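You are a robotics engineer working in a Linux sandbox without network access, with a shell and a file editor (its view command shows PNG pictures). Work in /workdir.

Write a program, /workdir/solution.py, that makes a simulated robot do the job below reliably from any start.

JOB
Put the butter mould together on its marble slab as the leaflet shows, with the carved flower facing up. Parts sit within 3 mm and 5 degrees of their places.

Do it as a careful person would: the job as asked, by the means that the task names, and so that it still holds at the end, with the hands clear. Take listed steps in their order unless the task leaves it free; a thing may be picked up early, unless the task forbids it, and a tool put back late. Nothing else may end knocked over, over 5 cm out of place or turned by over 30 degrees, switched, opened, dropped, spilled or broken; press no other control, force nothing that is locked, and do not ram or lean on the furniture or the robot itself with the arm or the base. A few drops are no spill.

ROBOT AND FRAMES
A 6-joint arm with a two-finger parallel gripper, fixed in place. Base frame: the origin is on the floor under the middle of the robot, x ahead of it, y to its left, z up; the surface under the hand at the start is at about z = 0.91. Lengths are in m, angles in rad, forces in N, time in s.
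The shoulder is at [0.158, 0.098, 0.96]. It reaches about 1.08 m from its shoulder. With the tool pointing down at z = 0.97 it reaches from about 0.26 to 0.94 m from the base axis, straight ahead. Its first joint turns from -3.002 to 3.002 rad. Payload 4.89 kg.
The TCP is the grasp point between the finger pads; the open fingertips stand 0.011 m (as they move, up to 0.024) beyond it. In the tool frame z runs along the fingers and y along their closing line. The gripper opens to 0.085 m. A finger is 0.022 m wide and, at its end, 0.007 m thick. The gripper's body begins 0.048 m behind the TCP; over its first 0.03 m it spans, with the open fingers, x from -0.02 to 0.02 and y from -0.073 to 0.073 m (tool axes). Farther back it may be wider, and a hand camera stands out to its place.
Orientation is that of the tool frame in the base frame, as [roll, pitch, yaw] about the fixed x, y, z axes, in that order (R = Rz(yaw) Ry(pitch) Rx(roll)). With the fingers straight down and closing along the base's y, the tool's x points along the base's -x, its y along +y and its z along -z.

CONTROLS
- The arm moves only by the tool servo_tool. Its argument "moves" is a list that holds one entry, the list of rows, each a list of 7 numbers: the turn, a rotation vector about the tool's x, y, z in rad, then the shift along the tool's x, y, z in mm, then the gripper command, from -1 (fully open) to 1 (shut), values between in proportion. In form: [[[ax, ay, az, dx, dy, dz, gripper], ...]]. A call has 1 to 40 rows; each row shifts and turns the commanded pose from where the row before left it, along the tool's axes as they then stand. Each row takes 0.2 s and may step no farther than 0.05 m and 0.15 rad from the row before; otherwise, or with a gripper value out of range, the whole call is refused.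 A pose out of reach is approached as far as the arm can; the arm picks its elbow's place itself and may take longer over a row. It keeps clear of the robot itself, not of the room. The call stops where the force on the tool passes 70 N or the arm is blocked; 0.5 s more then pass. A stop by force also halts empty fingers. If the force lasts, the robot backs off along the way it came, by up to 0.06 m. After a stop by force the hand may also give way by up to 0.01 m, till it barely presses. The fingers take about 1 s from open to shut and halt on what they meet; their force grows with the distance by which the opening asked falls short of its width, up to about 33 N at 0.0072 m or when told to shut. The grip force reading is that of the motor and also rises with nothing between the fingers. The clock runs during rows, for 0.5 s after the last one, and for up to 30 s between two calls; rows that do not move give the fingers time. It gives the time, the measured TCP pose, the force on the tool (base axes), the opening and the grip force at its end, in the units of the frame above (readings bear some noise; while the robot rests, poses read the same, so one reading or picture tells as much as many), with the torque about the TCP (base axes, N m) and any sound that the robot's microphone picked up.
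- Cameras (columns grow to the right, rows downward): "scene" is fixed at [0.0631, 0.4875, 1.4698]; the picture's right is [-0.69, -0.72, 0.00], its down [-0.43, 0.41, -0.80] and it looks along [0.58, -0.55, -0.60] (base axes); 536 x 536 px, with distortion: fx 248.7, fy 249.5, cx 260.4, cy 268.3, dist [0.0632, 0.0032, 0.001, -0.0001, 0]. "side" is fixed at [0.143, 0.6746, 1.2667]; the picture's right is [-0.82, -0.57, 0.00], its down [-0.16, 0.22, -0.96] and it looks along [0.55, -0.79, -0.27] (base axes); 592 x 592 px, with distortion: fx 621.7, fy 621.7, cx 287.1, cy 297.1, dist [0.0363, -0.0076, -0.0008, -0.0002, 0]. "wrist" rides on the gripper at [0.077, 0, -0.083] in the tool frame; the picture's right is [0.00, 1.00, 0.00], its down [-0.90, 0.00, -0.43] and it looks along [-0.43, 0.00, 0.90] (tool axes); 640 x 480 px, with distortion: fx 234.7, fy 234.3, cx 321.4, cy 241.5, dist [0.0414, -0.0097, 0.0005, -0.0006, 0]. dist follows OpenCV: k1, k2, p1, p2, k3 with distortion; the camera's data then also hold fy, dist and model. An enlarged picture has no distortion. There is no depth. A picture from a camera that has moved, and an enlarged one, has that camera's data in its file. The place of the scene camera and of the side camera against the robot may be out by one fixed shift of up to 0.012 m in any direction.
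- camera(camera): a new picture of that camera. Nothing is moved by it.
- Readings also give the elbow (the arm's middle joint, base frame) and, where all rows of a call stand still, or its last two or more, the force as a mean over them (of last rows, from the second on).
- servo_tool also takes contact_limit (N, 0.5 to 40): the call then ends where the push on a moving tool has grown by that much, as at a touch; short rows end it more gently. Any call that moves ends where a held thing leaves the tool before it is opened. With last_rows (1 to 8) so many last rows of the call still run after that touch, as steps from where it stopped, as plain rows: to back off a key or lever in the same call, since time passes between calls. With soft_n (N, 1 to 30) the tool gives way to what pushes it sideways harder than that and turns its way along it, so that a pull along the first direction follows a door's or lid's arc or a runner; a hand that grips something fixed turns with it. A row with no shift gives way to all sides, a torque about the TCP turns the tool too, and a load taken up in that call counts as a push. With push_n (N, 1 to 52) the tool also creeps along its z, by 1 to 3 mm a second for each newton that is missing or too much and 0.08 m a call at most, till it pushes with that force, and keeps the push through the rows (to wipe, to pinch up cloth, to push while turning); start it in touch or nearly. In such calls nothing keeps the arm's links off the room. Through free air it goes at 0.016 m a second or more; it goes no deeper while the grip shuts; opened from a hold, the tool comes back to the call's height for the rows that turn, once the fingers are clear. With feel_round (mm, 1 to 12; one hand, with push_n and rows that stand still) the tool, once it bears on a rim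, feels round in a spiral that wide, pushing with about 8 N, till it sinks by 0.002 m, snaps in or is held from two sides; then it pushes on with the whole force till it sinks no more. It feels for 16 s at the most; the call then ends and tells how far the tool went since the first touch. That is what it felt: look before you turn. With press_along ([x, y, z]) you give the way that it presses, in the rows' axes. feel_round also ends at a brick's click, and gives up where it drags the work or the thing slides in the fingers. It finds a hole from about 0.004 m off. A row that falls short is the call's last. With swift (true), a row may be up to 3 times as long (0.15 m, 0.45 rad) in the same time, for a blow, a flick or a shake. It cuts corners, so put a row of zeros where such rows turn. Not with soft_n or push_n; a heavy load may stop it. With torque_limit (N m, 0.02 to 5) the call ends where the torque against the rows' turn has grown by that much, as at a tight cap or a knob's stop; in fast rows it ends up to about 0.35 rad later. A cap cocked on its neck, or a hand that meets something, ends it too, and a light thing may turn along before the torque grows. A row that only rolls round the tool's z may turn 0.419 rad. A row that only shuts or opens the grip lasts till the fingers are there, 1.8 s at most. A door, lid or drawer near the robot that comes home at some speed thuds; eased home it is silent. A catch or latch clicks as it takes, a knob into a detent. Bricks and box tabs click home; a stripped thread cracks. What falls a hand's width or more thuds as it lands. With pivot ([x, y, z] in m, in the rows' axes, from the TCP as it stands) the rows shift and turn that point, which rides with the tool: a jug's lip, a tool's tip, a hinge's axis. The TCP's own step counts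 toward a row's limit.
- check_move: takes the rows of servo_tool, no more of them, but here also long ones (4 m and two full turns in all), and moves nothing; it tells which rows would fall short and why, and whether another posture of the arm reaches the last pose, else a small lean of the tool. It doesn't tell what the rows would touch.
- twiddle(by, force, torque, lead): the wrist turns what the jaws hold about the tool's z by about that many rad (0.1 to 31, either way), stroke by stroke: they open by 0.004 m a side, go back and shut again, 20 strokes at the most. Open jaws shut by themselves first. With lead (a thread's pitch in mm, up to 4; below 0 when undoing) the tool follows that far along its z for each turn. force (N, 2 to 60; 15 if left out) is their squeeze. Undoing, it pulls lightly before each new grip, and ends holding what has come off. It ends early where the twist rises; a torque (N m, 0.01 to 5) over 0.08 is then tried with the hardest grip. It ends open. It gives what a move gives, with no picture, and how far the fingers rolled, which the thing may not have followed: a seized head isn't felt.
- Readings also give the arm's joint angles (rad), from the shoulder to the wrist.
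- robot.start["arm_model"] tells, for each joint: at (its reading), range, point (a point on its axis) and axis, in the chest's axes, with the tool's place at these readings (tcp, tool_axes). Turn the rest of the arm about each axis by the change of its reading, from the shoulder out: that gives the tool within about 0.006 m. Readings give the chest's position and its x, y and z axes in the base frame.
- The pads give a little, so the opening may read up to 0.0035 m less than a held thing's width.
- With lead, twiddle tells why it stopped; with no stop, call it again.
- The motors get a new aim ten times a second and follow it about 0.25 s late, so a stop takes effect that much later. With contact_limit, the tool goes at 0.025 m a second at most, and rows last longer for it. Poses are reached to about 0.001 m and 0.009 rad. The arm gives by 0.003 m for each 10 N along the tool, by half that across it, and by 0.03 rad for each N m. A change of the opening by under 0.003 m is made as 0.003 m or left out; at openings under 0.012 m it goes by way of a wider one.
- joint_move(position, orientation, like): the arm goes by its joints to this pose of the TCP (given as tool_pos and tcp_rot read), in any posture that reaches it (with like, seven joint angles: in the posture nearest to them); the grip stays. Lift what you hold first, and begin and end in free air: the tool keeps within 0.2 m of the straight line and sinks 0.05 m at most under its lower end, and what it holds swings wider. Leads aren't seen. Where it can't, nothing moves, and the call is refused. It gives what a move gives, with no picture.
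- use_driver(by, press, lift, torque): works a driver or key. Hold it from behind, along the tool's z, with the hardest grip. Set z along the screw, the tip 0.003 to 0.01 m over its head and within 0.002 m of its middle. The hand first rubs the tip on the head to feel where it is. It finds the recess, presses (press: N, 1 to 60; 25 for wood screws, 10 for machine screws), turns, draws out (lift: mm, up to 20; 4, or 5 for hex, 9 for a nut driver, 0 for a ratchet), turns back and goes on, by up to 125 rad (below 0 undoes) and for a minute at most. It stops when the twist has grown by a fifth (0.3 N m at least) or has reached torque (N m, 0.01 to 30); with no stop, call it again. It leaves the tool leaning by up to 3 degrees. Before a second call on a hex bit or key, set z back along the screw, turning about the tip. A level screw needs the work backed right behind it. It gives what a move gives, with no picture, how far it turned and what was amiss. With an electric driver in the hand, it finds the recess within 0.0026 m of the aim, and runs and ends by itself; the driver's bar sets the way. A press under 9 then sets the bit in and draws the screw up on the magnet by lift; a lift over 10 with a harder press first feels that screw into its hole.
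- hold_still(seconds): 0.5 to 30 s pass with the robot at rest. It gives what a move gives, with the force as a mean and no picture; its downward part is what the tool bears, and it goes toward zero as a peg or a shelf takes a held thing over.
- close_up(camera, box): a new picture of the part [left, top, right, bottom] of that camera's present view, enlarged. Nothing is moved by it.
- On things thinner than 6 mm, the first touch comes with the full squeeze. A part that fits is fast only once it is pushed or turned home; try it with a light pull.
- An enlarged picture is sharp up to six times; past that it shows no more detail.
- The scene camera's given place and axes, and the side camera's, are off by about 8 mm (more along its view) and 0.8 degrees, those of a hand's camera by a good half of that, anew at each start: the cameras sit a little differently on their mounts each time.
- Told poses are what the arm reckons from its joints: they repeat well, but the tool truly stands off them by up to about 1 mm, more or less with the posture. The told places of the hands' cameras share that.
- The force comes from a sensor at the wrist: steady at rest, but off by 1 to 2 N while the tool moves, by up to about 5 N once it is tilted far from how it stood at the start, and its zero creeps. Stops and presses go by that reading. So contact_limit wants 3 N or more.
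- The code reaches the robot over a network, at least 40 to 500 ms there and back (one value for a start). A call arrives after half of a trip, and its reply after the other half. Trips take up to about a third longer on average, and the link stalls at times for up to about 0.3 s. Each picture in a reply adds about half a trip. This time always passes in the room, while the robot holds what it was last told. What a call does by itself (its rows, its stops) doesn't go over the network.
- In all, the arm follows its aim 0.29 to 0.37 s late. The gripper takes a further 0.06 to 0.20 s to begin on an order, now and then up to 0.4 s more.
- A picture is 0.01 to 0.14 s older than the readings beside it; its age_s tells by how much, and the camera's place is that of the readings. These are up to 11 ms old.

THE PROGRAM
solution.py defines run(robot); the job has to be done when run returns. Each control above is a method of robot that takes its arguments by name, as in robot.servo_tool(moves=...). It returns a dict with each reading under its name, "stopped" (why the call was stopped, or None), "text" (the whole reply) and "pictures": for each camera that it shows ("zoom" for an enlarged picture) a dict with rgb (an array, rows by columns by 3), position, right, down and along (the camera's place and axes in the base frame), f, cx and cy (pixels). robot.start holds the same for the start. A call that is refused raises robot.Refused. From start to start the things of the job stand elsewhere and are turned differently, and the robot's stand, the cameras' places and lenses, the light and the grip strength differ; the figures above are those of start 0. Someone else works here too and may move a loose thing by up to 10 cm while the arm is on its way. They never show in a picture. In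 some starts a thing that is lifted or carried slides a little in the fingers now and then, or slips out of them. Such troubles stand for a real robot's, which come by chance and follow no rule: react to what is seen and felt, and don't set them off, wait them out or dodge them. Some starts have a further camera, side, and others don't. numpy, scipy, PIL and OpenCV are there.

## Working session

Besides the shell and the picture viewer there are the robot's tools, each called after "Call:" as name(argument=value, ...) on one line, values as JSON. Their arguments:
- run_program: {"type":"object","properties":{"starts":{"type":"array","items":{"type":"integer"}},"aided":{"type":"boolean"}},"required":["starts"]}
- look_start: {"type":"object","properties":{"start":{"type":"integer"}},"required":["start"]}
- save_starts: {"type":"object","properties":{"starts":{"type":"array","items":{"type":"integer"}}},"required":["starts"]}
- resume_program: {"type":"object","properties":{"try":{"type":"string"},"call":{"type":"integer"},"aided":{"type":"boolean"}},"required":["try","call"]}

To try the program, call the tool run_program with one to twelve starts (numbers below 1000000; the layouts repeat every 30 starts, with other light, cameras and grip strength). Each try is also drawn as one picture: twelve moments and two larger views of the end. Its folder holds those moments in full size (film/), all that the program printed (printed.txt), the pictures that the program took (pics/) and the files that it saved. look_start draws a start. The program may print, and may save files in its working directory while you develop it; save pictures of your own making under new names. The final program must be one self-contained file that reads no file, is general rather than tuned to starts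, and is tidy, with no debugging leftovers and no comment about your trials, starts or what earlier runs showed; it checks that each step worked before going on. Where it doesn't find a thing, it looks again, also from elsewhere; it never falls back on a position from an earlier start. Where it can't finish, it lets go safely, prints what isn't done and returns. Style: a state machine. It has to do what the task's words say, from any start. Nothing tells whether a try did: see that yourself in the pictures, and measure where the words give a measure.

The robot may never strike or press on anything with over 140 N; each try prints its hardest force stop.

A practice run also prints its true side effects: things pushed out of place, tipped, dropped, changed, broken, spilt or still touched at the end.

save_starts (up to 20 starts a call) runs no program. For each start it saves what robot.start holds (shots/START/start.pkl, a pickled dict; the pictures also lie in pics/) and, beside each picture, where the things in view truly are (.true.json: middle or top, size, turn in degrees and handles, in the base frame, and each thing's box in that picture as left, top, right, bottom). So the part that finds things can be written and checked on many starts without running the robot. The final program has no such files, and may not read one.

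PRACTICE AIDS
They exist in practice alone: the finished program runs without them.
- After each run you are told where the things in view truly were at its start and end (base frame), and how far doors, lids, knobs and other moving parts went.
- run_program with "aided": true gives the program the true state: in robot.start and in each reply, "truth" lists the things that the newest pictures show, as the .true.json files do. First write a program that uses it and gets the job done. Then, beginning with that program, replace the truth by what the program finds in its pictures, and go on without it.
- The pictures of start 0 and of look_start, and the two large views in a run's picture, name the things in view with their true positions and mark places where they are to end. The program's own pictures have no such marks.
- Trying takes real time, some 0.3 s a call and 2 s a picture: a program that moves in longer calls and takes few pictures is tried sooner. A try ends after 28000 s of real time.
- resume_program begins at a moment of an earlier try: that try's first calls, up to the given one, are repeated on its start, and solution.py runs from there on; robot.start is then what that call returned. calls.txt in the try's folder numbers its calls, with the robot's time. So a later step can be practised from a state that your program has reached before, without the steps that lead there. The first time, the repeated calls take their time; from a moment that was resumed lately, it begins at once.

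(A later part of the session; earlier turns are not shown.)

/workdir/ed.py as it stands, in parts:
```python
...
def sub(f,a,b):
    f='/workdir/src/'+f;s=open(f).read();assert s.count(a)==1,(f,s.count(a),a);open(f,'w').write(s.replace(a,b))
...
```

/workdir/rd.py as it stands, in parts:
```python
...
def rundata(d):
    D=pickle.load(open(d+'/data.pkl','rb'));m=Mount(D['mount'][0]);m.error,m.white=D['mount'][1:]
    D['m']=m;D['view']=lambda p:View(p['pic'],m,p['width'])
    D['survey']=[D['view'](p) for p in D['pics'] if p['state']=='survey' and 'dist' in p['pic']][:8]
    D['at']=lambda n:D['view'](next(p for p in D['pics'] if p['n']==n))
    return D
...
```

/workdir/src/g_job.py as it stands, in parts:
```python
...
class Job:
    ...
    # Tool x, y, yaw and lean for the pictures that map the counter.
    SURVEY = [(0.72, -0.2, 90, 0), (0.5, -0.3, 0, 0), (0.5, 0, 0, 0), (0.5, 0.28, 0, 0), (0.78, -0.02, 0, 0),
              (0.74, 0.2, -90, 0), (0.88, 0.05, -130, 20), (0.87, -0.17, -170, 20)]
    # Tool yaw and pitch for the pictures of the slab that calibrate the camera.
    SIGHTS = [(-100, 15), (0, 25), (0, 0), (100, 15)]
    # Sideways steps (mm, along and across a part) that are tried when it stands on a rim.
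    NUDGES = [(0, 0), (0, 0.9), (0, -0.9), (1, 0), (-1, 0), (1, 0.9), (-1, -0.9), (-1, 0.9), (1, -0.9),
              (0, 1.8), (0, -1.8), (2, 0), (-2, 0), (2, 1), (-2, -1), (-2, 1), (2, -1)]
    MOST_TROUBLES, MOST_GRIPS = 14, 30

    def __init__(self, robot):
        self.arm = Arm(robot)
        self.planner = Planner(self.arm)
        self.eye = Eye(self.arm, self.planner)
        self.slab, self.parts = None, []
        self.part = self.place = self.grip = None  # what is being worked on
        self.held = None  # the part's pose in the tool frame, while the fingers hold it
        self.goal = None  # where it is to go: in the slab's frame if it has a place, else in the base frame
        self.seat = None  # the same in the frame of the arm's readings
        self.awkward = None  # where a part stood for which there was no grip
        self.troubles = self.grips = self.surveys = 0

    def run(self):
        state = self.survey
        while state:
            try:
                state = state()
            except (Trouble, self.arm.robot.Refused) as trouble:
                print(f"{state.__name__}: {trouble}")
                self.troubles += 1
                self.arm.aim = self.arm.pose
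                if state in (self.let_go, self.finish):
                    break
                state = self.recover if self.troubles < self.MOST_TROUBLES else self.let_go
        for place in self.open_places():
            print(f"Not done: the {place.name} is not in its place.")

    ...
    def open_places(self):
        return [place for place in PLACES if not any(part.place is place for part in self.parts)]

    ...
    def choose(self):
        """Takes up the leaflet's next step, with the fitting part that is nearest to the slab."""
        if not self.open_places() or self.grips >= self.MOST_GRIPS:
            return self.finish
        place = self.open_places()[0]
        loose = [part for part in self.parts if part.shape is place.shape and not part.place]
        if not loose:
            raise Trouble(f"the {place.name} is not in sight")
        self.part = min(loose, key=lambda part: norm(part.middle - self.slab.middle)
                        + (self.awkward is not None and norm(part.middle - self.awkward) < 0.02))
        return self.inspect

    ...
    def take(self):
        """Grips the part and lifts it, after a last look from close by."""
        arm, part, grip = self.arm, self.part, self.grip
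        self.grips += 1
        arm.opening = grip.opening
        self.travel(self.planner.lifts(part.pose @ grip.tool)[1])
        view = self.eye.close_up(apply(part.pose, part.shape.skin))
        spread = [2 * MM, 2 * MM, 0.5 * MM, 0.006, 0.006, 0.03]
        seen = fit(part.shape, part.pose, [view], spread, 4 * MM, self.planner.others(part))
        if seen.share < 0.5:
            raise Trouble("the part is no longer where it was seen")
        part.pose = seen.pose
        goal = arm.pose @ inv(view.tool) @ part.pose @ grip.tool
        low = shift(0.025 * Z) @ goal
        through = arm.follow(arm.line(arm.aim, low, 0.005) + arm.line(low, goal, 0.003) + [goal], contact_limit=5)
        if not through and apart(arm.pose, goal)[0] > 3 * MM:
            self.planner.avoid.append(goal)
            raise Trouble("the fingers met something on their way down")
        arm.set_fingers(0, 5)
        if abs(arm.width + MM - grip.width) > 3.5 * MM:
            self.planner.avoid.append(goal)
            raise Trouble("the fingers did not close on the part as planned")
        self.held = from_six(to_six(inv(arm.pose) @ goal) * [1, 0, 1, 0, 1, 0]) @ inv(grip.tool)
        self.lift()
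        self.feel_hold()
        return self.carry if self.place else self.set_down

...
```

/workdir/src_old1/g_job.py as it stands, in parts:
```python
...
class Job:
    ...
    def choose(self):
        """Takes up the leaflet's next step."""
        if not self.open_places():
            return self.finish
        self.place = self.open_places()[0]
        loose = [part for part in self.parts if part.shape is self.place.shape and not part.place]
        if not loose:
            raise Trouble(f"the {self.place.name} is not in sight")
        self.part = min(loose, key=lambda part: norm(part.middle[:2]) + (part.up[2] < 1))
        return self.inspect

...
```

```bash
cd /workdir && cat src/d_vision.py src/e_find.py
```

```text
# ---------------------------------------------------------------- pictures and pose fitting

COUNTER = 0.91
BOARD, RAILS = 10 * MM, 27 * MM  # tops of the boards, and of the rails that hide a standing wall's foot
WHITE = 210.0
Fit = collections.namedtuple("Fit", "pose share evidence")


def camera_pose(picture):
    axes = np.transpose([picture["right"], picture["down"], picture["along"]])
    return pose(picture["position"], Rotation.from_matrix(axes).as_matrix())


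class Mount:
    """Where the hand camera sits on the tool, as told and how far it truly is off that, and its white."""

    def __init__(self, told):
        self.told, self.error, self.white = told, np.eye(4), np.full(3, WHITE)

    def balance(self, views):
        colours = np.concatenate([view.rgb[::2, ::2][view.free[::2, ::2] > 0] for view in views])
        bright = whiteness(colours) > np.percentile(whiteness(colours), 99)
        self.white = self.white * np.median(colours[bright], 0) / WHITE


class View:
    """A picture of the hand camera without distortion, with a mask of what the hand leaves free."""

    def __init__(self, picture, mount, width):
        self.mount, self.told = mount, camera_pose(picture)
        self.focal = np.array([picture["f"], picture.get("fy", picture["f"])])
        self.centre = np.array([picture["cx"], picture["cy"]])
        rgb = (picture["rgb"] * (WHITE / mount.white)).astype(np.float32)
        valid = np.ones(rgb.shape[:2], np.float32)
        if "dist" in picture:
            K = np.vstack([np.c_[np.diag(self.focal), self.centre], Z])
            rgb, valid = (cv2.undistort(image, K, np.array(picture["dist"], float)) for image in (rgb, valid))
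        self.rgb = cv2.GaussianBlur(rgb, (0, 0), 0.7)
        hand = self.cover(gripper(round(width / MM)), self.tool)
        self.free = cv2.erode(((valid > 0.99) & ~hand).astype(np.uint8), np.ones((5, 5), np.uint8))

    @property
    def pose(self):
        return self.told @ self.mount.error

    @property
    def tool(self):
        return self.told @ inv(self.mount.told)

    def cover(self, shape, T):
        """The pixels that a shape takes up."""
        mask = np.zeros(self.rgb.shape[:2], np.uint8)
        for low, high in zip(shape.low, shape.high):
            corners = apply(inv(self.pose) @ T, np.array(list(itertools.product(*zip(low, high)))))
            if corners[:, 2].min() > 0.01:
                cv2.fillConvexPoly(mask, cv2.convexHull(self.pixels(corners).astype(np.int32)), 1)
        return mask > 0

    def pixels(self, points):
        """Pixels of points in the camera's frame."""
        return points[..., :2] / np.maximum(points[..., 2:], 0.005) * self.focal + self.centre

    def project(self, points):
        return self.pixels(apply(inv(self.pose), points))

    @staticmethod
    def sample(image, pixels):
        pixels = np.atleast_3d(pixels).astype(np.float32) if pixels.ndim == 3 else pixels[None].astype(np.float32)
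        return cv2.remap(image, pixels[..., 0], pixels[..., 1], cv2.INTER_LINEAR)


def ramp(values, low, high):
    return np.clip((values - low) / (high - low), 0, 1)


def woodiness(rgb):
    return rgb[..., 0] + 0.3 * rgb[..., 1] - 1.3 * rgb[..., 2]


def whiteness(rgb):
    return rgb.min(-1)


class Edges:
    """Where a shape's edges show in a picture, looked for near where a pose puts them."""

    def __init__(self, view, shape, T, reach, others=(), rough=False):
        self.view, self.count = view, 0
        to_camera, eye = inv(view.pose) @ T, apply(inv(T), view.pose[:3, 3])
        outward = shape.faces_a + shape.faces_b
        rays = eye - shape.points
        outline = (rays * shape.faces_a).sum(1) * (rays * shape.faces_b).sum(1) < 0
        if shape is SLAB:
            outline |= shape.points[:, 2] > -1e-6
        seen = ~shape.hides(shape.points + 1e-4 * outward, eye) & (outline | (not rough))
        if shape in (LONG_WALL, SHORT_WALL) and apply(T, shape.middle)[2] > COUNTER + RAILS:
            seen &= apply(T, shape.points)[:, 2] > COUNTER + RAILS
        for other, place in others:
            between = inv(place) @ T
            seen[seen] = ~other.hides(apply(between, (shape.points + 3e-4 * outward)[seen]), apply(between, eye))
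        bulge = np.where(outline[:, None], np.cross(shape.tangents, rays), outward)
        bulge *= (np.sign((bulge * outward).sum(1)) / (norm(bulge, axis=1) + 1e-12))[:, None]
        points = shape.points + shape.rounding * (bulge - outward)
        pixels = view.pixels(apply(to_camera, points))
        along = view.pixels(apply(to_camera, points + 1e-4 * shape.tangents)) - pixels
        length = norm(along, axis=1) + 1e-12
        along /= length[:, None]
        normals = np.c_[-along[:, 1], along[:, 0]]
        out = view.pixels(apply(to_camera, points + 1e-4 * outward)) - pixels
        normals *= np.where((out * normals).sum(1) < 0, -1, 1)[:, None]
        self.scale = view.focal[0] / norm(eye - shape.middle)
        reach = max(2.0, reach * self.scale)
        for side in (-2, 2):
            seen &= view.sample(view.free, pixels + side * normals)[0] > 0
        self.points, self.outline = points[seen], outline[seen]
        self.normals, pixels, along = normals[seen], pixels[seen], along[seen]
        self.dense = np.minimum(length[seen] * 2 * MM / 1e-4 / 3, 1)
        self.count = len(self.points)
        if not self.count:
            return
        steps = np.arange(-np.ceil(reach) - 1, np.ceil(reach) + 1.1, 0.5)
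        across = pixels[:, None] + self.normals[:, None] * steps[None, :, None]
        colours = np.mean([view.sample(view.rgb, across + k * along[:, None]) for k in (-1.5, 0, 1.5)], 0)
        tone = whiteness(colours) if shape is SLAB else woodiness(colours)
        falling = tone[:, :-2] - tone[:, 2:]
        slope = falling if rough else norm(colours[:, 2:] - colours[:, :-2], axis=2)
        slope = slope * (view.sample(view.free, across)[:, 1:-1] > 0)
        steps, rows = steps[2:-2], np.arange(self.count)
        peaks = np.where((slope[:, 1:-1] >= slope[:, :-2]) & (slope[:, 1:-1] >= slope[:, 2:]), slope[:, 1:-1], 0)
        best = np.argmax(peaks * np.exp(-0.5 * (steps / reach) ** 2), 1)
        before, at, after = (slope[rows, best + k] for k in range(3))
        self.offsets = steps[best] + 0.25 * (before - after) / np.minimum(before - 2 * at + after, -1e-6)
        self.strength = peaks[rows, best]
        self.offsets[self.strength <= 0] = 0
        self.falling = falling[rows, best + 1]
        self.found = pixels + self.normals * self.offsets[:, None]
        self.weights = self.dense * np.clip((self.strength - 3) / 15, 0, 1) * np.where(self.outline, 1, 0.3)

    def misses(self, T):
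        """Pixel distances between the edges found and those of a pose."""
        return ((self.view.project(apply(T, self.points)) - self.found) * self.normals).sum(1)

    def hits(self, T):
        """Whether each edge shows where a pose puts it."""
        plain = np.where(self.outline & (self.falling > 3), 1, ramp(self.strength, 6, 16))
        return plain * (np.abs(self.misses(T)) < max(1.2, 0.9 * MM * self.scale))


def descend(groups, misses, size, spread, softness):
    """Robust least squares for a few numbers with a normal prior around zero."""
    weights = np.concatenate([g.weights for g in groups])
    x = np.zeros(size)
    for _ in range(6):
        r = misses(x)
        J = np.transpose([(misses(x + 1e-6 * e) - r) / 1e-6 for e in np.eye(size)])
        w = weights / (1 + (r / softness) ** 2) / (4 * softness) ** 2
        x -= np.linalg.solve(J.T @ (J * w[:, None]) + np.diag(spread[0] ** -2.0),
                             J.T @ (w * r) + (x + spread[1]) / spread[0] ** 2)
    return x


def fit(shape, guess, views, spread, reach=6 * MM, others=(), frame=None):
    """The pose near a guess that best explains the pictures, and the share of its outline that shows there.

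    spread: how far the guess may be off, as shift and turn in a frame (by default the base's axes).
    """
    frame = shift(apply(guess, shape.middle)) if frame is None else frame
    six = np.zeros(6)

    def moved(x):
        return frame @ from_six(x) @ inv(frame) @ guess

    reaches = [reach]
    while reaches[-1] > 1.5 * MM:
        reaches.append(0.6 * reaches[-1])
    for reach in reaches + [1 * MM]:
        groups = [Edges(view, shape, moved(six), reach, others, rough=reach > 1.5 * MM) for view in views]
        groups = [g for g in groups if g.count]
        if not groups:
            return Fit(guess, 0.0, 0.0)
        softness = np.concatenate([np.full(g.count, max(0.5, reach * g.scale / 4)) for g in groups])
        six += descend(groups, lambda x: np.concatenate([g.misses(moved(six + x)) for g in groups]), 6,
                       (np.array(spread), six), softness)
    T = moved(six)
    hit, dense, outline = (np.concatenate(column) for column in zip(*((g.hits(T), g.dense, g.outline) for g in groups)))
    return Fit(T, (dense * outline) @ hit / (dense @ outline + 10), dense @ (hit - 0.4))


def settle(view, shape, held, pads):
    """A held part's pose in the tool frame after sinking and swinging between the pads, told by its cross edges."""
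    edges = Edges(view, shape, view.tool @ held, MM)
    across = np.abs(edges.normals[:, 1]) > 0.9
    if not across.any():
        return held
    change = view.rgb[:-4] - view.rgb[4:]
    plain, fading = ramp(norm(change, axis=2), 3, 12), ramp(woodiness(change), 3, 12)
    images = [ndimage.maximum_filter(np.pad(image, ((2, 2), (0, 0))), (3, 1)) * view.free
              for image in (plain, (plain + fading) / 2, (plain + ramp(-woodiness(change), 3, 12)) / 2)]
    kinds = np.where(edges.outline, np.where(edges.normals[:, 1] > 0, 1, 2), 0)[across]
    slides = np.array(list(itertools.product(np.arange(0, 10.1, 0.5), np.arange(-30, 30.1, 0.5))))
    poses = [shift(-sink * MM * view.tool[2, :3] * (1 - Y)) @ about(pads, swing * DEG * Y) @ held for sink, swing in slides]
    pixels = view.project(np.array([apply(view.tool @ T, edges.points[across]) for T in poses]))
    scores = np.choose(kinds, [view.sample(image, pixels) for image in images]).mean(1)
    size = norm(slides, axis=1)
    best = np.argmax(scores - 0.06 * np.minimum(size, 2.5) - 0.004 * size)
    return poses[best] if size[best] > 1.2 else held


def calibrate(mount, slab, views):
    """Finds the camera's error and the slab's pose from pictures of the slab from several sides."""
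    loose = [0.02] * 3 + [0.05] * 3
    seen = [inv(view.pose) @ fit(SLAB, slab, [view], loose, 14 * MM).pose for view in views]
    lever = np.repeat([1, 0.1], 3) / MM

    def misfit(x):
        return np.concatenate([lever * to_six(inv(slab @ from_six(x[6:])) @ view.told @ from_six(x[:6]) @ T)
                               for view, T in zip(views, seen)] + [x[:6] * np.repeat([20, 10], 3)])

    result = least_squares(misfit, np.r_[to_six(mount.error), np.zeros(6)], loss="soft_l1", f_scale=0.3, x_scale=MM)
    mount.error = from_six(result.x[:6])
    return slab @ from_six(result.x[6:]), np.abs(result.fun).max() * MM


# ---------------------------------------------------------------- finding things on the counter

CELL = 2 * MM
GRID = np.stack(np.meshgrid(np.arange(0.24, 1.1, CELL), np.arange(-0.6, 0.56, CELL), 0, indexing="ij"), -1)[:, :, 0]
UP_X, UP_Y, UP_Z = turn(-np.pi / 2 * Y), turn(-np.pi / 2 * X), np.eye(4)


def marble(rgb):
    return ramp(whiteness(rgb) / WHITE, 0.55, 0.8)


def pale(rgb):
    red, green, blue = cv2.split(rgb)
    return ramp((green - blue) / WHITE, 0.08, 0.18) * ramp(green / (red + 1), 0.7, 0.79)


def brown(rgb):
    red, green, blue = cv2.split(rgb)
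    return ramp((green - blue) / WHITE, 0.06, 0.11) * ramp(green / (red + 1), 0.8, 0.75)


LOOKS = {SLAB: (marble, [UP_Z]), BLOCK: (brown, [UP_Z, UP_Y, UP_X]), COLLAR: (brown, [UP_Z]), PRESSER: (pale, [UP_Z]),
         LONG_WALL: (pale, [UP_Z, UP_Y, UP_X]), SHORT_WALL: (pale, [UP_Z, UP_Y, UP_X])}


def from_above(views, images, offset):
    """For each cell of the shifted grid: the sum of what the images show there, and how many show it."""
    total = count = 0
    for view, image in zip(views, images):
        pixels = view.project(GRID + offset)
        seen = view.sample(view.free, pixels)
        total, count = total + view.sample(image, pixels) * seen, count + seen
    return total, count


def standing(shape, rotation):
    """A shape turned, with its middle over the origin and its foot at height zero."""
    T = rotation @ shift(-shape.middle)
    return shift(-apply(T, shape.skin)[:, 2].min() * Z) @ T


def candidates(shape, views, floors):
    """Rough poses at which the pictures agree on a top face of the shape's outline and colour, best first."""
    colour, rests = LOOKS[shape]
    images, found = [colour(view.rgb) for view in views], []
    for rest in (standing(shape, rotation) for rotation in rests):
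        top = apply(rest, shape.points)[:, 2].max()
        half = int(norm(apply(rest, shape.points)[:, :2], axis=1).max() / CELL) + 5
        patch = np.mgrid[-half:half + 1, -half:half + 1, :1].reshape(3, -1).T * CELL + (top - MM) * Z
        face = (shape.distance(apply(inv(rest), patch)) < 0).reshape(2 * half + 1, -1)
        ring = ndimage.binary_dilation(face, iterations=4) & ~ndimage.binary_dilation(face)
        kernel = (face / face.sum() - ring / ring.sum()).astype(np.float32)
        angles = np.arange(0, 180, 5)
        kernels = [cv2.warpAffine(kernel, cv2.getRotationMatrix2D((half, half), float(a), 1), kernel.shape)
                   for a in angles]
        for floor in floors:
            total, count = from_above(views, images, (floor + top) * Z)
            layer = ((total / (count + 0.3)) ** 2).astype(np.float32)
            scores = np.array([cv2.filter2D(layer, -1, k) for k in kernels])
            best = scores.max(0)
            for i, j in np.argwhere((best == ndimage.maximum_filter(best, 11)) & (best > 0.15)):
                yaw = angles[scores[:, i, j].argmax()] * DEG
                found.append((best[i, j], shift(GRID[i, j] + floor * Z) @ turn(yaw * Z) @ rest))
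    return sorted(found, key=lambda item: -item[0])


LOOKALIKES = {LONG_WALL: [about(0.033 * Z, np.pi * axis) for axis in (X, Y, Z)],
              SHORT_WALL: [about(0.033 * Z, np.pi / 2 * Y)]}
ROUGH = [0.01] * 3 + [0.15] * 3


def identify(shape, guess, views, others, reach):
    """Like fit, but also tries the ways round that look much alike, and sets a nearly level pose level."""
    first = fit(shape, guess, views, ROUGH, reach, others)
    fits = [fit(shape, first.pose @ flip, views, ROUGH, 5 * MM, others) for flip in LOOKALIKES.get(shape, [])]
    best = max([first] + fits, key=lambda f: f.evidence - 70 * (shape is LONG_WALL and f.pose[2, 2] < -0.7))
    tilt = np.cross(best.pose[:3, :3] @ up_axis(best.pose), Z)
    if norm(tilt) < 3 * DEG:
        level = about(apply(best.pose, shape.middle), tilt) @ best.pose
        return fit(shape, level, views, ROUGH[:3] + [1e-4, 1e-4, 0.1], 2 * MM, others)
    return best


def flower_sign(T, views):
    """Above zero where the block's upper face shows the flower's dark petals, below zero where it is plain."""
    ring = np.array([[np.cos(a), np.sin(a), 0] for a in np.arange(8) * np.pi / 4])
    sign = 0
    for view in views:
        if apply(inv(T), view.pose[:3, 3])[2] > 0.06:
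            petals, wood = (np.median(view.sample(view.rgb, view.project(apply(T, (radius * ring + 18 * Z) * MM)))[..., 0])
                            for radius in (10.5, 17))
            sign += 0.72 - petals / wood
    return sign


def up_axis(T):
    """A thing's own axis that points up."""
    axis = np.abs(T[2, :3]).argmax()
    return np.eye(3)[axis] * np.sign(T[2, axis])


def gap(shape, T, other, place):
    """The distance between two shapes; below zero they overlap."""
    between = inv(place) @ T
    if norm(apply(between, shape.middle) - other.middle) > (norm(shape.size) + norm(other.size)) / 2 + 0.03:
        return 0.03
    return min(other.distance(apply(between, shape.skin)).min(), shape.distance(apply(inv(between), other.skin)).min())


def search(shape, views, count, others, floors=(COUNTER, COUNTER + BOARD)):
    """The poses of up to so many things of a shape that stand clear of those already found."""
    def clear(T, things):
        return all(other.distance(apply(inv(place) @ T, core(shape))).min() > 0 for other, place in things)

    guesses = itertools.islice((T for _, T in candidates(shape, views, floors) if clear(T, others)), 8 * count)
    found = []
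    for best in sorted((fit(shape, T, views, ROUGH, 8 * MM, others) for T in guesses), key=lambda f: -f.share):
        if best.share > 0.45 and len(found) < count and clear(best.pose, [*others, *found]):
            found.append((shape, identify(shape, best.pose, views, others, 4 * MM).pose))
    return [T for _, T in found]


def core(shape):
    """Points a little inside a shape's edges."""
    return shape.points - 4 * MM * (shape.faces_a + shape.faces_b)


def find_leaflet(views):
    """The pose at which the pictures agree on the print of a sheet that leans away from the robot."""
    lean, scores = turn(29.5 * DEG * Y), []
    prints = [np.clip(green - cv2.GaussianBlur(green, (0, 0), 4), -12, 12) for green in (v.rgb[..., 1] for v in views)]
    for length in np.arange(0.035, 0.27, 0.035):
        total, squares = (from_above(views, images, COUNTER * Z + length * lean[:3, 2])[0]
                          for images in (prints, np.square(prints)))
        scores.append(ndimage.uniform_filter(total ** 2 - squares, (1, 150)))
    return shift(GRID.reshape(-1, 3)[np.median(scores, 0).argmax()] + COUNTER * Z) @ lean


def counter_wood(rgb):
    red, green, blue = cv2.split(rgb / WHITE)
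    return (green < 0.85 * red) & (green - blue < 0.085) & (green < 0.5)


def counter_is_near(views):
    """Whether the counter's edge lies within the swing of the shoulder."""
    wood, count = from_above(views, [np.float32(counter_wood(view.rgb)) for view in views], COUNTER * Z)
    strip = (GRID[..., 0] < 0.3) & (np.abs(GRID[..., 1]) < 0.3) & (count > 0.5)
    return not strip.any() or np.mean(wood[strip] > 0.5) > 0.3


class Ground:
    """A map of the counter: where it is bare, where boards lie on it, and where tall things stand."""

    TOP = COUNTER + 0.23

    def __init__(self, views, things):
        kinds = []
        for view in views:
            red, green, blue = cv2.split(view.rgb / WHITE)
            unknown = ~ndimage.binary_dilation(np.any([view.cover(*thing) for thing in things], 0), iterations=4)
            board, wood = (blue > 1.15 * red + 0.01) & (green < 0.55), counter_wood(view.rgb)
            other = self.closed(self.opened(unknown & ~board & ~wood & (green > 0.13), 3) & (view.free > 0), 33)
            kinds.append(np.float32([unknown & wood & ~other, unknown & board, other, ~other, other]))
        wood, board, foot, low, other = (from_above(views, images, (COUNTER + level) * Z)[0]
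                                         for images, level in zip(zip(*kinds), (0, 0, 0, 0.075, 0.075)))
        board = self.closed(self.opened(board > np.maximum(wood, 0.5), 5), 21)
        self.bare = self.opened(self.closed(wood > 0.5, 5) & ~board, 5)
        self.level = COUNTER + BOARD * ndimage.binary_dilation(board, iterations=2)
        self.leaflet = find_leaflet(views)
        ahead, aside, _ = np.moveaxis(GRID - self.leaflet[:3, 3], 2, 0)
        tall = self.opened((low < 0.5) & (other > 0.5) & ~board, 9) & np.maximum.accumulate(self.bare, 0)
        tall = self.opened(self.closed(tall, 25) & ((ahead < -0.045) | (np.abs(aside) > 0.165)), 19)
        tall = ndimage.binary_propagation(self.opened(tall & ~self.bare & (foot > 1.5), 21), mask=tall)
        self.room = ndimage.distance_transform_edt(~tall) * CELL

    @staticmethod
    def closed(mask, size):
        return ndimage.minimum_filter(ndimage.maximum_filter(mask, size), size)

    @staticmethod
    def opened(mask, size):
        return ndimage.maximum_filter(ndimage.minimum_filter(mask, size), size)

    @staticmethod
    def cells(points):
        index = np.round((points[:, :2] - GRID[0, 0, :2]) / CELL).astype(int)
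        return tuple(np.clip(index, 0, np.array(GRID.shape[:2]) - 1).T)

    def height(self, points):
        return points[:, 2] - self.level[self.cells(points)]

    def distance(self, points):
        """How far points are from the tall things."""
        upright = np.hypot(self.room[self.cells(points)], np.maximum(points[:, 2] - self.TOP, 0))
        return np.minimum(upright, LEAFLET.distance(apply(inv(self.leaflet), points)))
```

```bash
cd /workdir && cat src/x_debug.py ed.py rd.py summ.py mk.sh; ls runs | tail -30
```

```text
import pickle,time,sys
np.set_printoptions(precision=2,suppress=True,linewidth=200)
NAME={id(v):k for k,v in list(globals().items()) if isinstance(v,Shape)}
LOG=open('log.txt','w')
def log(*a): print(*a,file=LOG,flush=True)
def six(T):
    s=to_six(T); return np.r_[s[:3]/MM,s[3:]/DEG]
def draw(view,items):
    img=np.clip(view.rgb,0,255).astype(np.uint8)
    for shape,T in items:
        ok=~shape.hides(shape.points+1e-4*(shape.faces_a+shape.faces_b),apply(inv(T),view.pose[:3,3]))
        for u in view.project(apply(T,shape.points[ok])):
            if np.abs(u).max()<5000: cv2.circle(img,tuple(np.round(u*16).astype(int)),10,(0,255,0),-1,cv2.LINE_AA,4)
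    return img
class Spy:
    def __init__(s,robot): s.r=robot;s.n=0;s.job=None;s.state='';s.pics=[]
    def __getattr__(s,n):
        f=getattr(s.r,n)
        if n in('start','Refused'): return f
        def g(**k):
            o=f(**k);s.n+=1;j=s.job
            if n in('camera','close_up'):
                s.pics.append(dict(n=s.n,state=s.state,pic=list(o['pictures'].values())[0],width=j.arm.width,tool=j.arm.pose,truth=o.get('truth')))
            elif s.state in VERBOSE or o['stopped']:
                P=pose(o['tool_pos'],Rotation.from_euler('xyz',o['tcp_rot']).as_matrix());e='';F=np.array(o.get('mean force',o['wrist_force']));M=np.array(o['wrist_torque'])
                if j.held is not None and getattr(j,'seat',None) is not None and s.state not in('take',):
                    e=six(inv(j.seat)@P@j.held);F=j.seat[:3,:3].T@F;M=j.seat[:3,:3].T@M
                if s.state=='take' and j.held is None: e=six(inv(j.part.pose@j.grip.tool)@P)
                log('    #%d t%.0f'%(s.n,o['t']),len(k.get('moves',[[]])[0]),{a:b for a,b in k.items() if a not in('moves','press_along')} or '',e,'F',F.round(1),'M',M,'w%.1f'%(o['width']/MM),(o['stopped'] or '')[:60])
                if 'feel_round' in k: log('      ',o['text'][o['text'].find('the tool went'):][:200].replace('\n',' | '))
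            return o
        return g
VERBOSE=('insert','take','set_down','recover')
_fit=fit
def fit(shape,guess,views,spread,reach=6*MM,others=(),frame=None):
    f=_fit(shape,guess,views,spread,reach,others,frame)
    if SPY.state not in('survey','inspect'):
        log('    fit #%d'%SPY.n,NAME[id(shape)],'%.2f'%f.share,six(inv(guess)@f.pose))
        cv2.imwrite('fit_%03d_%s.jpg'%(SPY.n,NAME[id(shape)]),np.hstack([draw(v,[(shape,f.pose)]) for v in views])[...,::-1])
        FITS.append((SPY.n,NAME[id(shape)],guess,spread,reach,[(NAME[id(s)],T) for s,T in others],frame,f.pose))
    return f
FITS=[];PLANS=[]
_settle=settle
def settle(view,shape,held,pads):
    h=_settle(view,shape,held,pads)
    if h is not held: log('    SLID',six(inv(held)@h))
    return h
def wrap(name):
    f=getattr(Job,name)
    def g(self):
        SPY.state=name;log('%s #%d t%.0f'%(name,SPY.n,self.arm.reply['t']),NAME[id(self.part.shape)] if self.part and name!='choose' else '')
        if name=='plan': PLANS.append(dict(n=SPY.n,things=[(NAME[id(t.shape)],t.pose,next((k for k,p in enumerate(PLACES) if p is t.place),None)) for t in self.planner.things],part=self.planner.things.index(self.part),joints=self.arm.joints,aim=self.arm.aim,ground=self.planner.ground.__dict__))
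        try: r=f(self)
        except Trouble as e: log('  TROUBLE',e);raise
        if name=='plan': log('   grip',six(self.grip.tool@inv(DOWN)),'%.0f'%(self.grip.opening/MM),'->',self.place.name if self.place else six(self.goal))
        if name=='inspect': log('   pose',self.part.middle/MM,self.part.up,'tilt %.1f'%(np.arccos(min(1,np.abs(self.part.pose[2,:3]).max()))/DEG))
        if name=='survey': log('   found',[(NAME[id(t.shape)],(t.middle/MM).round().tolist(),t.up.tolist()) for t in self.planner.things if not t.place])
        if name=='check' and self.goal is not None: log('   result',six(inv(self.slab.pose@self.goal)@self.part.pose),bool(self.part.place))
        return r
    g.__name__=name;setattr(Job,name,g)
_identify=identify
def identify(shape,guess,views,others,reach):
    f=_identify(shape,guess,views,others,reach)
    if SPY.state=='inspect':
        log('    identify %.2f'%f.share,six(inv(guess)@f.pose))
        cv2.imwrite('fit_%03d_%s.jpg'%(SPY.n,NAME[id(shape)]),np.hstack([draw(v,[(shape,f.pose)]) for v in views])[...,::-1])
    return f
for _n in 'survey choose inspect plan take carry insert release check recover finish set_down let_go press_home'.split():
    if hasattr(Job,_n): wrap(_n)
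def run(robot):
    global SPY
    SPY=Spy(robot);job=Job(SPY);SPY.job=job
    try: job.run()
    finally:
        m=job.eye.mount
        pickle.dump(dict(pics=SPY.pics,fits=FITS,plans=PLANS,start={k:v for k,v in robot.start.items() if k!='pictures'},mount=(m.told,m.error,m.white)),open('data.pkl','wb'))
        print('troubles',job.troubles,'cpu %.0f'%time.process_time())
import re
def sub(f,a,b):
    f='/workdir/src/'+f;s=open(f).read();assert s.count(a)==1,(f,s.count(a),a);open(f,'w').write(s.replace(a,b))
def between(f,a,b,new):
    f='/workdir/src/'+f;s=open(f).read();i=s.index(a);j=s.index(b,i+1) if b else len(s);open(f,'w').write(s[:i]+new+s[j:])
from dev import *
import json
def rundata(d):
    D=pickle.load(open(d+'/data.pkl','rb'));m=Mount(D['mount'][0]);m.error,m.white=D['mount'][1:]
    D['m']=m;D['view']=lambda p:View(p['pic'],m,p['width'])
    D['survey']=[D['view'](p) for p in D['pics'] if p['state']=='survey' and 'dist' in p['pic']][:8]
    D['at']=lambda n:D['view'](next(p for p in D['pics'] if p['n']==n))
    return D
def true_things(s):
    out={}
    for f in glob.glob(f'/workdir/shots/{s%30}/pics/*.true.json')+glob.glob(f'/workdir/shots/{s%30+30}/pics/*.true.json'):
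        for t in json.load(open(f))['things']: out[(t['name'],tuple(np.round(t['centre'],2)))]=t
    return list(out.values())
def find_all(views):
    things=[(SLAB,T) for T in search(SLAB,views,1,[])]
    for shape,c in ((COLLAR,1),(BLOCK,1),(PRESSER,1),(LONG_WALL,2),(SHORT_WALL,2)):
        things+=[(shape,T) for T in search(shape,views,c,things)]
    return things
def map_image(views,g,things,truth,level=COUNTER):
    tot=0;cnt=0
    for v in views:
        px=v.project(GRID+level*Z);seen=v.sample(v.free,px)
        tot=tot+v.sample(v.rgb,px)*seen[...,None];cnt=cnt+seen
    img=np.clip(tot/(cnt[...,None]+1e-3)*1.3,0,255).astype(np.uint8)
    img=cv2.resize(img,None,fx=2,fy=2)
    def cont(mask,col):
        cs,_=cv2.findContours(cv2.resize(mask.astype(np.uint8),None,fx=2,fy=2,interpolation=0),cv2.RETR_LIST,cv2.CHAIN_APPROX_NONE);cv2.drawContours(img,cs,-1,col,1)
    cont(g.room==0,(255,0,0));cont(g.level>COUNTER,(0,128,255));cont(g.bare,(255,255,0))
    P=lambda p:tuple(int(v) for v in ((p[:2]-GRID[0,0,:2])/CELL*2)[::-1])
    for s,T in things:
        for p in apply(T,s.points): cv2.circle(img,P(p),0,(0,255,0))
    for t in truth:
        if t['name'] in NAMES: continue
        R=turn(t['yaw']*DEG*Z)[:3,:3];c=np.array(t['centre']);h=np.array(t['size'])/2
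        cv2.polylines(img,[np.array([P(c+R@(h*k)) for k in([1,1,0],[1,-1,0],[-1,-1,0],[-1,1,0])])],True,(255,0,255),1)
    return img[::-1,::-1].copy()
class FakeRobot:
    def __init__(s,start): s.start=start
def planner_at(D,k):
    P=D["plans"][k];arm=Arm(FakeRobot(D["start"]));arm.kinematics.spare_shoulder(counter_is_near(D["survey"]));arm.joints=P['joints'];arm.aim=P['aim'];pl=Planner(arm)
    g=Ground.__new__(Ground);g.__dict__.update(P['ground']);pl.ground=g
    for n,T,i in P['things']:
        t=Part(globals()[n],T);t.place=None if i is None else PLACES[i];pl.things.append(t)
    return pl,pl.things[P['part']]
def why(pl,tool,opening,part):
    j=pl.reach(tool)
    if j is None: return 'reach'
    _,axes,points=pl.arm.kinematics.forward(j);corners=[*points[2:5],points[5]-.1*axes[5],points[5]]
    links=np.concatenate([np.linspace(a,b,6) for a,b in zip(corners,corners[1:])])
    G=gripper(round(opening/MM));p=apply(tool,G.skin)
    return 'q6 %.2f links tall %.0f hand tall %.0f floor %.0f things %s'%(j[5],pl.ground.distance(links).min()/MM-50,pl.ground.distance(p).min()/MM,pl.ground.height(p).min()/MM,[round(gap(G,tool,*t)/MM) for t in pl.others(part)])
import sys,glob,re
for d in sorted(glob.glob(f'/workdir/runs/{sys.argv[1]}_start*'),key=lambda d:int(d.split('start')[1])):
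    if sys.argv[2:] and d.split('start')[1] not in sys.argv[2:]: continue
    L=open(d+'/log.txt').read().split('\n');out=[];st=''
    for k,l in enumerate(L):
        if l and not l.startswith(' '):
            st=l.split()
            if st[0]=='insert':
                n=0;last=''
                for m in L[k+1:]:
                    if not m.startswith(' '): break
                    n+='contact_limit' in m and 'stopped' in m;last=m
                h=(re.findall(r'\[([^\]]*)\]',last) or ['0 0 99'])[0].split()[2]
                out.append(f"{st[-1][:2]}({n},{float(h):.0f})")
            if st[0]=='set_down': out.append('down')
        if 'SLID' in l: out.append('slid%.0f'%float(l.split('[')[1].split()[4]))
        if 'TROUBLE' in l: out.append(f'!{st[0]}{st[1]}:{l[10:45]}')
    print(d.split('_')[-1],' '.join(out),st[2] if len(st)>2 else '')
#!/bin/bash
cd /workdir; cat src/[a-g]_*.py $@ > solution.py; python3 -c "import ast;ast.parse(open('/workdir/solution.py').read())" && wc -l solution.py
011_start4
011_start8
012_start1
012_start5
013_start1
013_start14
013_start20
013_start5
014_start1
014_start14
014_start4
014_start5
015_start0
015_start14
015_start2
015_start3
015_start4
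015_start5
015_start6
015_start7
016_start2
016_start5
017_start10
017_start11
017_start12
017_start2
017_start3
017_start6
017_start8
017_start9
```

```bash
cd /workdir && python3 - <<'E'
from ed import *
sub('g_job.py','''        state = self.survey
        while state:
            try:
                state = state()
''','''        state = self.survey
        for step in itertools.count():
            try:
                state = self.let_go if step == self.MOST_STEPS else state
                state = state()
                if state is None:
                    break
''')
sub('g_job.py','MOST_TROUBLES, MOST_GRIPS = 14, 30','MOST_TROUBLES, MOST_STEPS = 14, 220')
sub('g_job.py','if not self.open_places() or self.grips >= self.MOST_GRIPS:','if not self.open_places():')
sub('g_job.py','        self.grips += 1\n','')
sub('g_job.py','self.troubles = self.grips = self.surveys = 0','self.troubles = self.surveys = 0')
E
./mk.sh; ls runs/017_start6 | head; ls runs/017_start6/pics | wc -l; grep -n "COLLAR" runs/017_start6/log.txt | head -30; grep -c . runs/017_start6/log.txt; for s in 2 3 8 9 10 11 12; do grep -c '^[a-z]' runs/017_start$s/log.txt; done
```

```text
1315 solution.py
calls.txt
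film
film.png
fit_030_BLOCK.jpg
fit_032_BLOCK.jpg
fit_039_BLOCK.jpg
fit_040_SLAB.jpg
fit_042_BLOCK.jpg
fit_043_SLAB.jpg
fit_051_BLOCK.jpg
488
2:   found [('SLAB', [592.0, -378.0, 928.0], [0.0, 0.0, 1.0]), ('COLLAR', [610.0, 25.0, 928.0], [0.0, 0.0, 1.0]), ('BLOCK', [543.0, 206.0, 929.0], [0.0, 0.0, 1.0]), ('PRESSER', [622.0, 227.0, 962.0], [0.0, 0.0, 1.0]), ('LONG_WALL', [618.0, -198.0, 943.0], [0.0, 0.0, 1.0]), ('LONG_WALL', [765.0, -170.0, 943.0], [0.0, 0.0, 1.0]), ('SHORT_WALL', [905.0, -102.0, 953.0], [0.0, 0.0, 1.0]), ('SHORT_WALL', [905.0, -43.0, 953.0], [0.0, 0.0, 1.0])]
142:inspect #160 t423 COLLAR
145:plan #165 t441 COLLAR
147:take #165 t441 COLLAR
149:    fit #167 COLLAR 0.97 [-0.08  0.23 -0.9   0.1  -0.05 -0.  ]
154:set_down #171 t458 COLLAR
156:    fit #173 COLLAR 0.96 [-0.02 -0.15 -0.05  0.07 -0.04 -0.15]
159:release #175 t467 COLLAR
160:inspect #178 t473 COLLAR
163:plan #182 t480 COLLAR
165:take #182 t480 COLLAR
167:    fit #184 COLLAR 0.91 [-0.68  0.27 -0.06  0.05 -0.02  0.01]
172:set_down #188 t498 COLLAR
174:    fit #190 COLLAR 0.96 [-0.22 -0.18  0.31 -0.09 -0.04 -0.18]
177:release #192 t506 COLLAR
178:inspect #195 t512 COLLAR
181:plan #199 t519 COLLAR
183:take #199 t519 COLLAR
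185:    fit #201 COLLAR 0.90 [-0.61  0.57 -0.05  0.06 -0.01 -0.  ]
190:set_down #205 t537 COLLAR
192:    fit #207 COLLAR 0.96 [-0.28 -0.16  0.01  0.04  0.   -0.19]
195:release #209 t545 COLLAR
196:inspect #212 t551 COLLAR
200:plan #216 t557 COLLAR
202:take #216 t557 COLLAR
204:    fit #218 COLLAR 0.90 [ 0.25  0.56 -0.    0.04 -0.   -0.  ]
209:set_down #222 t575 COLLAR
211:    fit #224 COLLAR 0.96 [-0.08 -0.25  0.44 -0.16 -0.1  -0.15]
214:release #226 t583 COLLAR
215:inspect #229 t589 COLLAR
13257
67
80
112
70
59
69
66
```

```bash
cd /workdir && cat dev.py sets.py; ls runs/017_start6/pics | head -40; sed -n 1,12p runs/017_start6/log.txt | cut -c1-400
```

```text
import pickle,glob,time,sys
for _f in('a_base','b_shapes','c_arm','d_vision','e_find'):
    try: _src=open(f'/workdir/src/{_f}.py').read()
    except FileNotFoundError: continue
    exec(compile(_src,_f,'exec'))
np.set_printoptions(precision=2,suppress=True,linewidth=200)
def draw(view,items,scale=1):
    img=cv2.resize(np.clip(view.rgb,0,255).astype(np.uint8),None,fx=scale,fy=scale,interpolation=cv2.INTER_CUBIC)
    for shape,T in items:
        ok=~shape.hides(shape.points+1e-4*(shape.faces_a+shape.faces_b),apply(inv(T),view.pose[:3,3]))
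        for u in view.project(apply(T,shape.points[ok])):
            if np.abs(u).max()<5000: cv2.circle(img,tuple(np.round(((u+.5)*scale-.5)*16).astype(int)),8,(0,255,0),-1,cv2.LINE_AA,4)
    cs,_=cv2.findContours(cv2.resize(view.free,None,fx=scale,fy=scale),cv2.RETR_LIST,cv2.CHAIN_APPROX_NONE);cv2.drawContours(img,cs,-1,(255,0,255),1)
    return img
def save(name,ims,cols=3):
    ims=list(ims)
    while len(ims)%cols: ims.append(ims[0]*0)
    cv2.imwrite(f'/workdir/v/{name}.png',np.vstack([np.hstack(ims[k:k+cols]) for k in range(0,len(ims),cols)])[...,::-1])
def load(d):
    sh=pickle.load(open(d+'/shots.pkl','rb'))
    M=from_six(np.mean([to_six(inv(s['tool'])@camera_pose(s['pic'])) for s in sh],0))
    m=Mount(M);truth={}
    for s in sh:
        for t in s['truth']: truth[(t['name'],tuple(t['centre']))]=t
    return m,sh,list(truth.values())
SETS=sorted(glob.glob('/workdir/runs/00[78]_start*'))
NAMES={'marble slab':SLAB,'carved flower block':BLOCK,'long mould wall':LONG_WALL,'short mould wall':SHORT_WALL,'mould collar':COLLAR,'butter presser':PRESSER}
def truth_poses(t):
    """candidate poses for a truth item"""
    s=NAMES[t['name']];out=[]
    yaw=t['yaw']*DEG+(np.pi/2 if s is SHORT_WALL else 0)
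    if t['tilt']>45: Rs=[turn(yaw*Z)@turn(k*np.pi/2*X) for k in(1,-1)]+[turn((yaw+np.pi)*Z)@turn(k*np.pi/2*X) for k in(1,-1)]
    else: Rs=[turn(yaw*Z)]
    return s,[shift(t['centre'])@R@shift(-s.middle) for R in Rs]
def getset(d):
    m,sh,truth=load(d); m.error=pickle.load(open(d+'/X.pkl','rb'))
    m.balance([View(s['pic'],m,s['width']) for s in sh if s['name']=='survey'])
    return m,[View(s['pic'],m,s['width']) for s in sh if s['name']=='survey'],[t for t in truth if t['name'] in NAMES]

def match(shape,T,truth):
    c=apply(T,shape.middle)
    ts=[t for t in truth if NAMES[t['name']] is shape]
    if not ts: return None
    t=min(ts,key=lambda t:norm(c-t['centre']))
    yaw=t['yaw']*DEG+(np.pi/2 if shape is SHORT_WALL else 0)
    dy=(np.degrees(np.arctan2(T[1,0],T[0,0])-yaw)+90)%180-90
    return (c-t['centre'])/MM,dy,np.degrees(np.arccos(T[2,2])),t['tilt']
LABEL={v:k for k,v in NAMES.items()}
for _f in('f_plan','g_job'): exec(compile(open(f'/workdir/src/{_f}.py').read(),_f,'exec'))
DATA=sorted(glob.glob('/workdir/runs/01[01]_start*'),key=lambda d:int(d.split('start')[1]))
def getdata(d):
    D=pickle.load(open(d+'/data.pkl','rb'));m=Mount(D['mount'][0]);m.error,m.white=D['mount'][1:]
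    D['m']=m;D['things']=[(globals()[n],T) for n,T in D['things']];D['truth']=[t for t in D['truth'] if t['name'] in NAMES]
    D['view']=lambda k:View(D['shots'][k]['pic'],m,D['shots'][k]['width'])
    return D
def full_err(shape,T,truth):
    c=apply(T,shape.middle);t=min([t for t in truth if NAMES[t['name']] is shape],key=lambda t:norm(c-t['centre']))
    yaw=t['yaw']*DEG+(np.pi/2 if shape is SHORT_WALL else np.pi);per=360 if shape is LONG_WALL else 180
    return (c-t['centre'])/MM,(np.degrees(np.arctan2(T[1,0],T[0,0])-yaw)+per/2)%per-per/2,np.degrees(np.arccos(abs(T[2,2]) if shape is SHORT_WALL else T[2,2]))-t['tilt']
from rd import *
import os
def all_sets():
    sets=[]
    for d in DATA:
        D=pickle.load(open(d+'/data.pkl','rb'));tr=[t for t in D['truth'] if 'size' in t];E=getdata(d)
        V=[E['view'](k) for k in range(len(E['shots'])) if 'dist' in E['shots'][k]['pic']][:8]
        sets.append((d[-7:],V,E['things'],tr))
    for d in sorted(glob.glob('runs/015_start*')):
        D=rundata(d)
        if not D['plans'] or d[-1] in '3': continue
        tr={t['name']:t for p in D['pics'][:8] for t in p['truth'] if 'size' in t}
        sets.append((d[-7:],D['survey'],[(globals()[n],T) for n,T,i in D['plans'][0]['things']],list(tr.values())))
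    return sets
000_scene.json
000_scene.png
000_side.json
000_side.png
000_wrist.json
000_wrist.png
005_wrist.json
005_wrist.png
008_wrist.json
008_wrist.png
010_wrist.json
010_wrist.png
013_wrist.json
013_wrist.png
016_wrist.json
016_wrist.png
018_wrist.json
018_wrist.png
021_wrist.json
021_wrist.png
023_wrist.json
023_wrist.png
026_zoom.json
026_zoom.png
029_zoom.json
029_zoom.png
031_zoom.json
031_zoom.png
034_zoom.json
034_zoom.png
037_zoom.json
037_zoom.png
039_zoom.json
039_zoom.png
042_zoom.json
042_zoom.png
051_zoom.json
051_zoom.png
052_zoom.json
052_zoom.png
survey #0 t0 
   found [('SLAB', [592.0, -378.0, 928.0], [0.0, 0.0, 1.0]), ('COLLAR', [610.0, 25.0, 928.0], [0.0, 0.0, 1.0]), ('BLOCK', [543.0, 206.0, 929.0], [0.0, 0.0, 1.0]), ('PRESSER', [622.0, 227.0, 962.0], [0.0, 0.0, 1.0]), ('LONG_WALL', [618.0, -198.0, 943.0], [0.0, 0.0, 1.0]), ('LONG_WALL', [765.0, -170.0, 943.0], [0.0, 0.0, 1.0]), ('SHORT_WALL', [905.0, -102.0, 953.0], [0.0, 0.0, 1.0]), ('SHORT_WALL', 
choose #26 t65 
inspect #26 t65 BLOCK
    identify 0.87 [-0.34  1.08  0.36  0.    0.   -0.36]
    identify 0.87 [ 0.  0. -0.  0. -0.  0.]
   pose [541.65 205.6  929.27] [0. 0. 1.] tilt 0.0
plan #30 t98 BLOCK
   grip [ 33.48   0.    28.29  23.49   0.   178.46] 66 -> flower block
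take #30 t98 BLOCK
    #31 t107 35  [-20.54   0.1  -77.15   0.14  -0.07   0.2 ] F [ 0.9 -0.5 -0.1] M [ 0.04  0.11 -0.02] w66.5 
    fit #32 BLOCK 0.94 [ 0.03 -0.62  0.13 -0.    0.09 -0.14]
```

```bash
cd /workdir && cat runs/017_start6/pics/005_wrist.json | head -c 900; echo; python3 - <<'E'
from rd import *
D=rundata('runs/015_start6')
print(D['pics'][0]['pic'].keys(),len(D['pics']),len(D['plans']))
print([ (p['n'],p['state']) for p in D['pics']][:20])
E
sed -n 118,160p runs/017_start6/log.txt | cut -c1-200
```

```text
{"position": [0.7196, -0.2782, 1.3039], "right": [-1.0, 0.001, -0.0003], "down": [0.0008, 0.9015, 0.4326], "along": [0.0008, 0.4326, -0.9015], "f": 234.7, "cx": 321.4, "cy": 241.5, "fy": 234.3, "dist": [0.0414, -0.0097, 0.0005, -0.0006, 0], "model": "radial", "age_s": 0.039}
dict_keys(['position', 'right', 'down', 'along', 'f', 'cx', 'cy', 'fy', 'dist', 'model', 'age_s', 'rgb']) 135 0
[(4, 'survey'), (6, 'survey'), (8, 'survey'), (10, 'survey'), (12, 'survey'), (14, 'survey'), (16, 'survey'), (18, 'survey'), (21, 'survey'), (23, 'survey'), (28, 'survey'), (30, 'survey'), (32, 'survey'), (34, 'survey'), (36, 'survey'), (38, 'survey'), (40, 'survey'), (42, 'survey'), (44, 'survey'), (46, 'survey')]
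   pose [905.15 -41.1  952.76] [0. 0. 1.] tilt 0.0
plan #138 t363 SHORT_WALL
   grip [   0.     0.    68.5    0.    -0.  -180. ] 26 -> short wall
take #138 t363 SHORT_WALL
    #139 t367 11  [-15.25  -0.03 -80.24  -0.09   0.    -0.02] F [0.7 0.6 0.1] M [-0.07  0.11  0.03] w25.5 
    fit #140 SHORT_WALL 0.90 [-0.6  -0.11  0.02 -0.03  0.   -0.  ]
    #141 t372 22 {'contact_limit': 5} [ 0.15 -0.27  0.58 -0.07  0.   -0.02] F [0.2 0.5 0.6] M [-0.07  0.05  0.01] w25.5 
    #142 t375 5  [ 0.15 -0.37  0.58 -0.07  0.   -0.02] F [0.5 0.6 0.4] M [-0.07  0.06  0.01] w10.0 
    #143 t377 5   F [ 0.9  1.2 -0.2] M [-0.2   0.14  0.  ] w10.0 
    #144 t379 5   F [ 0.6  0.6 -0.8] M [-0.08  0.09 -0.01] w10.0 
carry #144 t379 SHORT_WALL
    fit #147 SHORT_WALL 0.88 [-0.21 -0.17  0.    0.04  0.04 -0.1 ]
    fit #148 SLAB 0.97 [-0.66  0.38 -0.26  0.11  0.02 -0.01]
    fit #150 SHORT_WALL 0.89 [-0.09  0.06 -0.01  0.05  0.03 -0.05]
    fit #151 SLAB 0.97 [-0.01  0.14  0.08  0.07 -0.01 -0.02]
insert #151 t395 SHORT_WALL
    #152 t405 40 {'contact_limit': 4} [-0.38  0.44 30.72  0.12 -0.07  0.26] F [-0.5  0.5  0.3] M [-0.08 -0.07  0.02] w10.0 
    #153 t411 28 {'contact_limit': 4} [-0.13  0.48  0.52  0.12  0.04  0.26] F [-0.3  0.4  0.5] M [-0.09 -0.03  0.03] w10.0 stopped in row 28: the force on the tool changed by as much 
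release #153 t411 SHORT_WALL
check #156 t417 SHORT_WALL
    fit #160 SLAB 0.78 [-0.34 -0.15  0.25 -0.02 -0.02  0.05]
    fit #160 SHORT_WALL 0.89 [-0.22  0.85  0.45  0.25 -0.01  0.12]
   result [-0.22  0.85  0.45  0.25 -0.01  0.12] True
choose #160 t423 
inspect #160 t423 COLLAR
    identify 0.97 [-0.36 -0.3   1.41  0.    0.   -0.3 ]
   pose [609.91  24.83 929.22] [0. 0. 1.] tilt 0.0
plan #165 t441 COLLAR
   grip [   0.    45.    32.5    0.    -0.  -180. ] 28 -> [440. -40. 910.   0.   0.   0.]
take #165 t441 COLLAR
    #166 t446 9  [  1.07  -0.55 -79.88   0.09  -0.23  -0.02] F [0.8 0.4 0.1] M [-0.05  0.12  0.01] w27.5 
    fit #167 COLLAR 0.97 [-0.08  0.23 -0.9   0.1  -0.05 -0.  ]
    #168 t452 22 {'contact_limit': 5} [ 0.86 -0.33 -0.7  -0.01 -0.27 -0.13] F [0.5 1.1 0.4] M [-0.16  0.07  0.01] w27.5 
    #169 t454 5  [ 0.86 -0.33 -0.6  -0.01 -0.27 -0.02] F [0.7 1.4 0.4] M [-0.2   0.15  0.02] w12.0 
    #170 t456 5   F [ 0.2  1.3 -0.9] M [-0.15  0.04 -0.03] w12.0 
    #171 t458 5   F [ 0.1  0.7 -1.4] M [-0.06  0.03 -0.01] w12.0 
set_down #171 t458 COLLAR
    #172 t461 11  [ 0.63 -0.15 39.13 -0.09 -0.46 -0.  ] F [ 0.2  0.8 -1. ] M [-0.07  0.04  0.  ] w12.0 
    fit #173 COLLAR 0.96 [-0.02 -0.15 -0.05  0.07 -0.04 -0.15]
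    #174 t463 5  [-0.39  0.3  15.22 -0.19  0.02 -0.15] F [ 0.8  1.  -0.4] M [-0.13  0.11  0.02] w12.0 
    #175 t467 23 {'contact_limit': 3} [-0.49  0.1   0.62 -0.19  0.02 -0.15] F [0.3 1.2 0.7] M [-0.11  0.04  0.03] w12.0 stopped in row 17: the force on the tool changed by as much 
release #175 t467 COLLAR
inspect #178 t473 COLLAR
```

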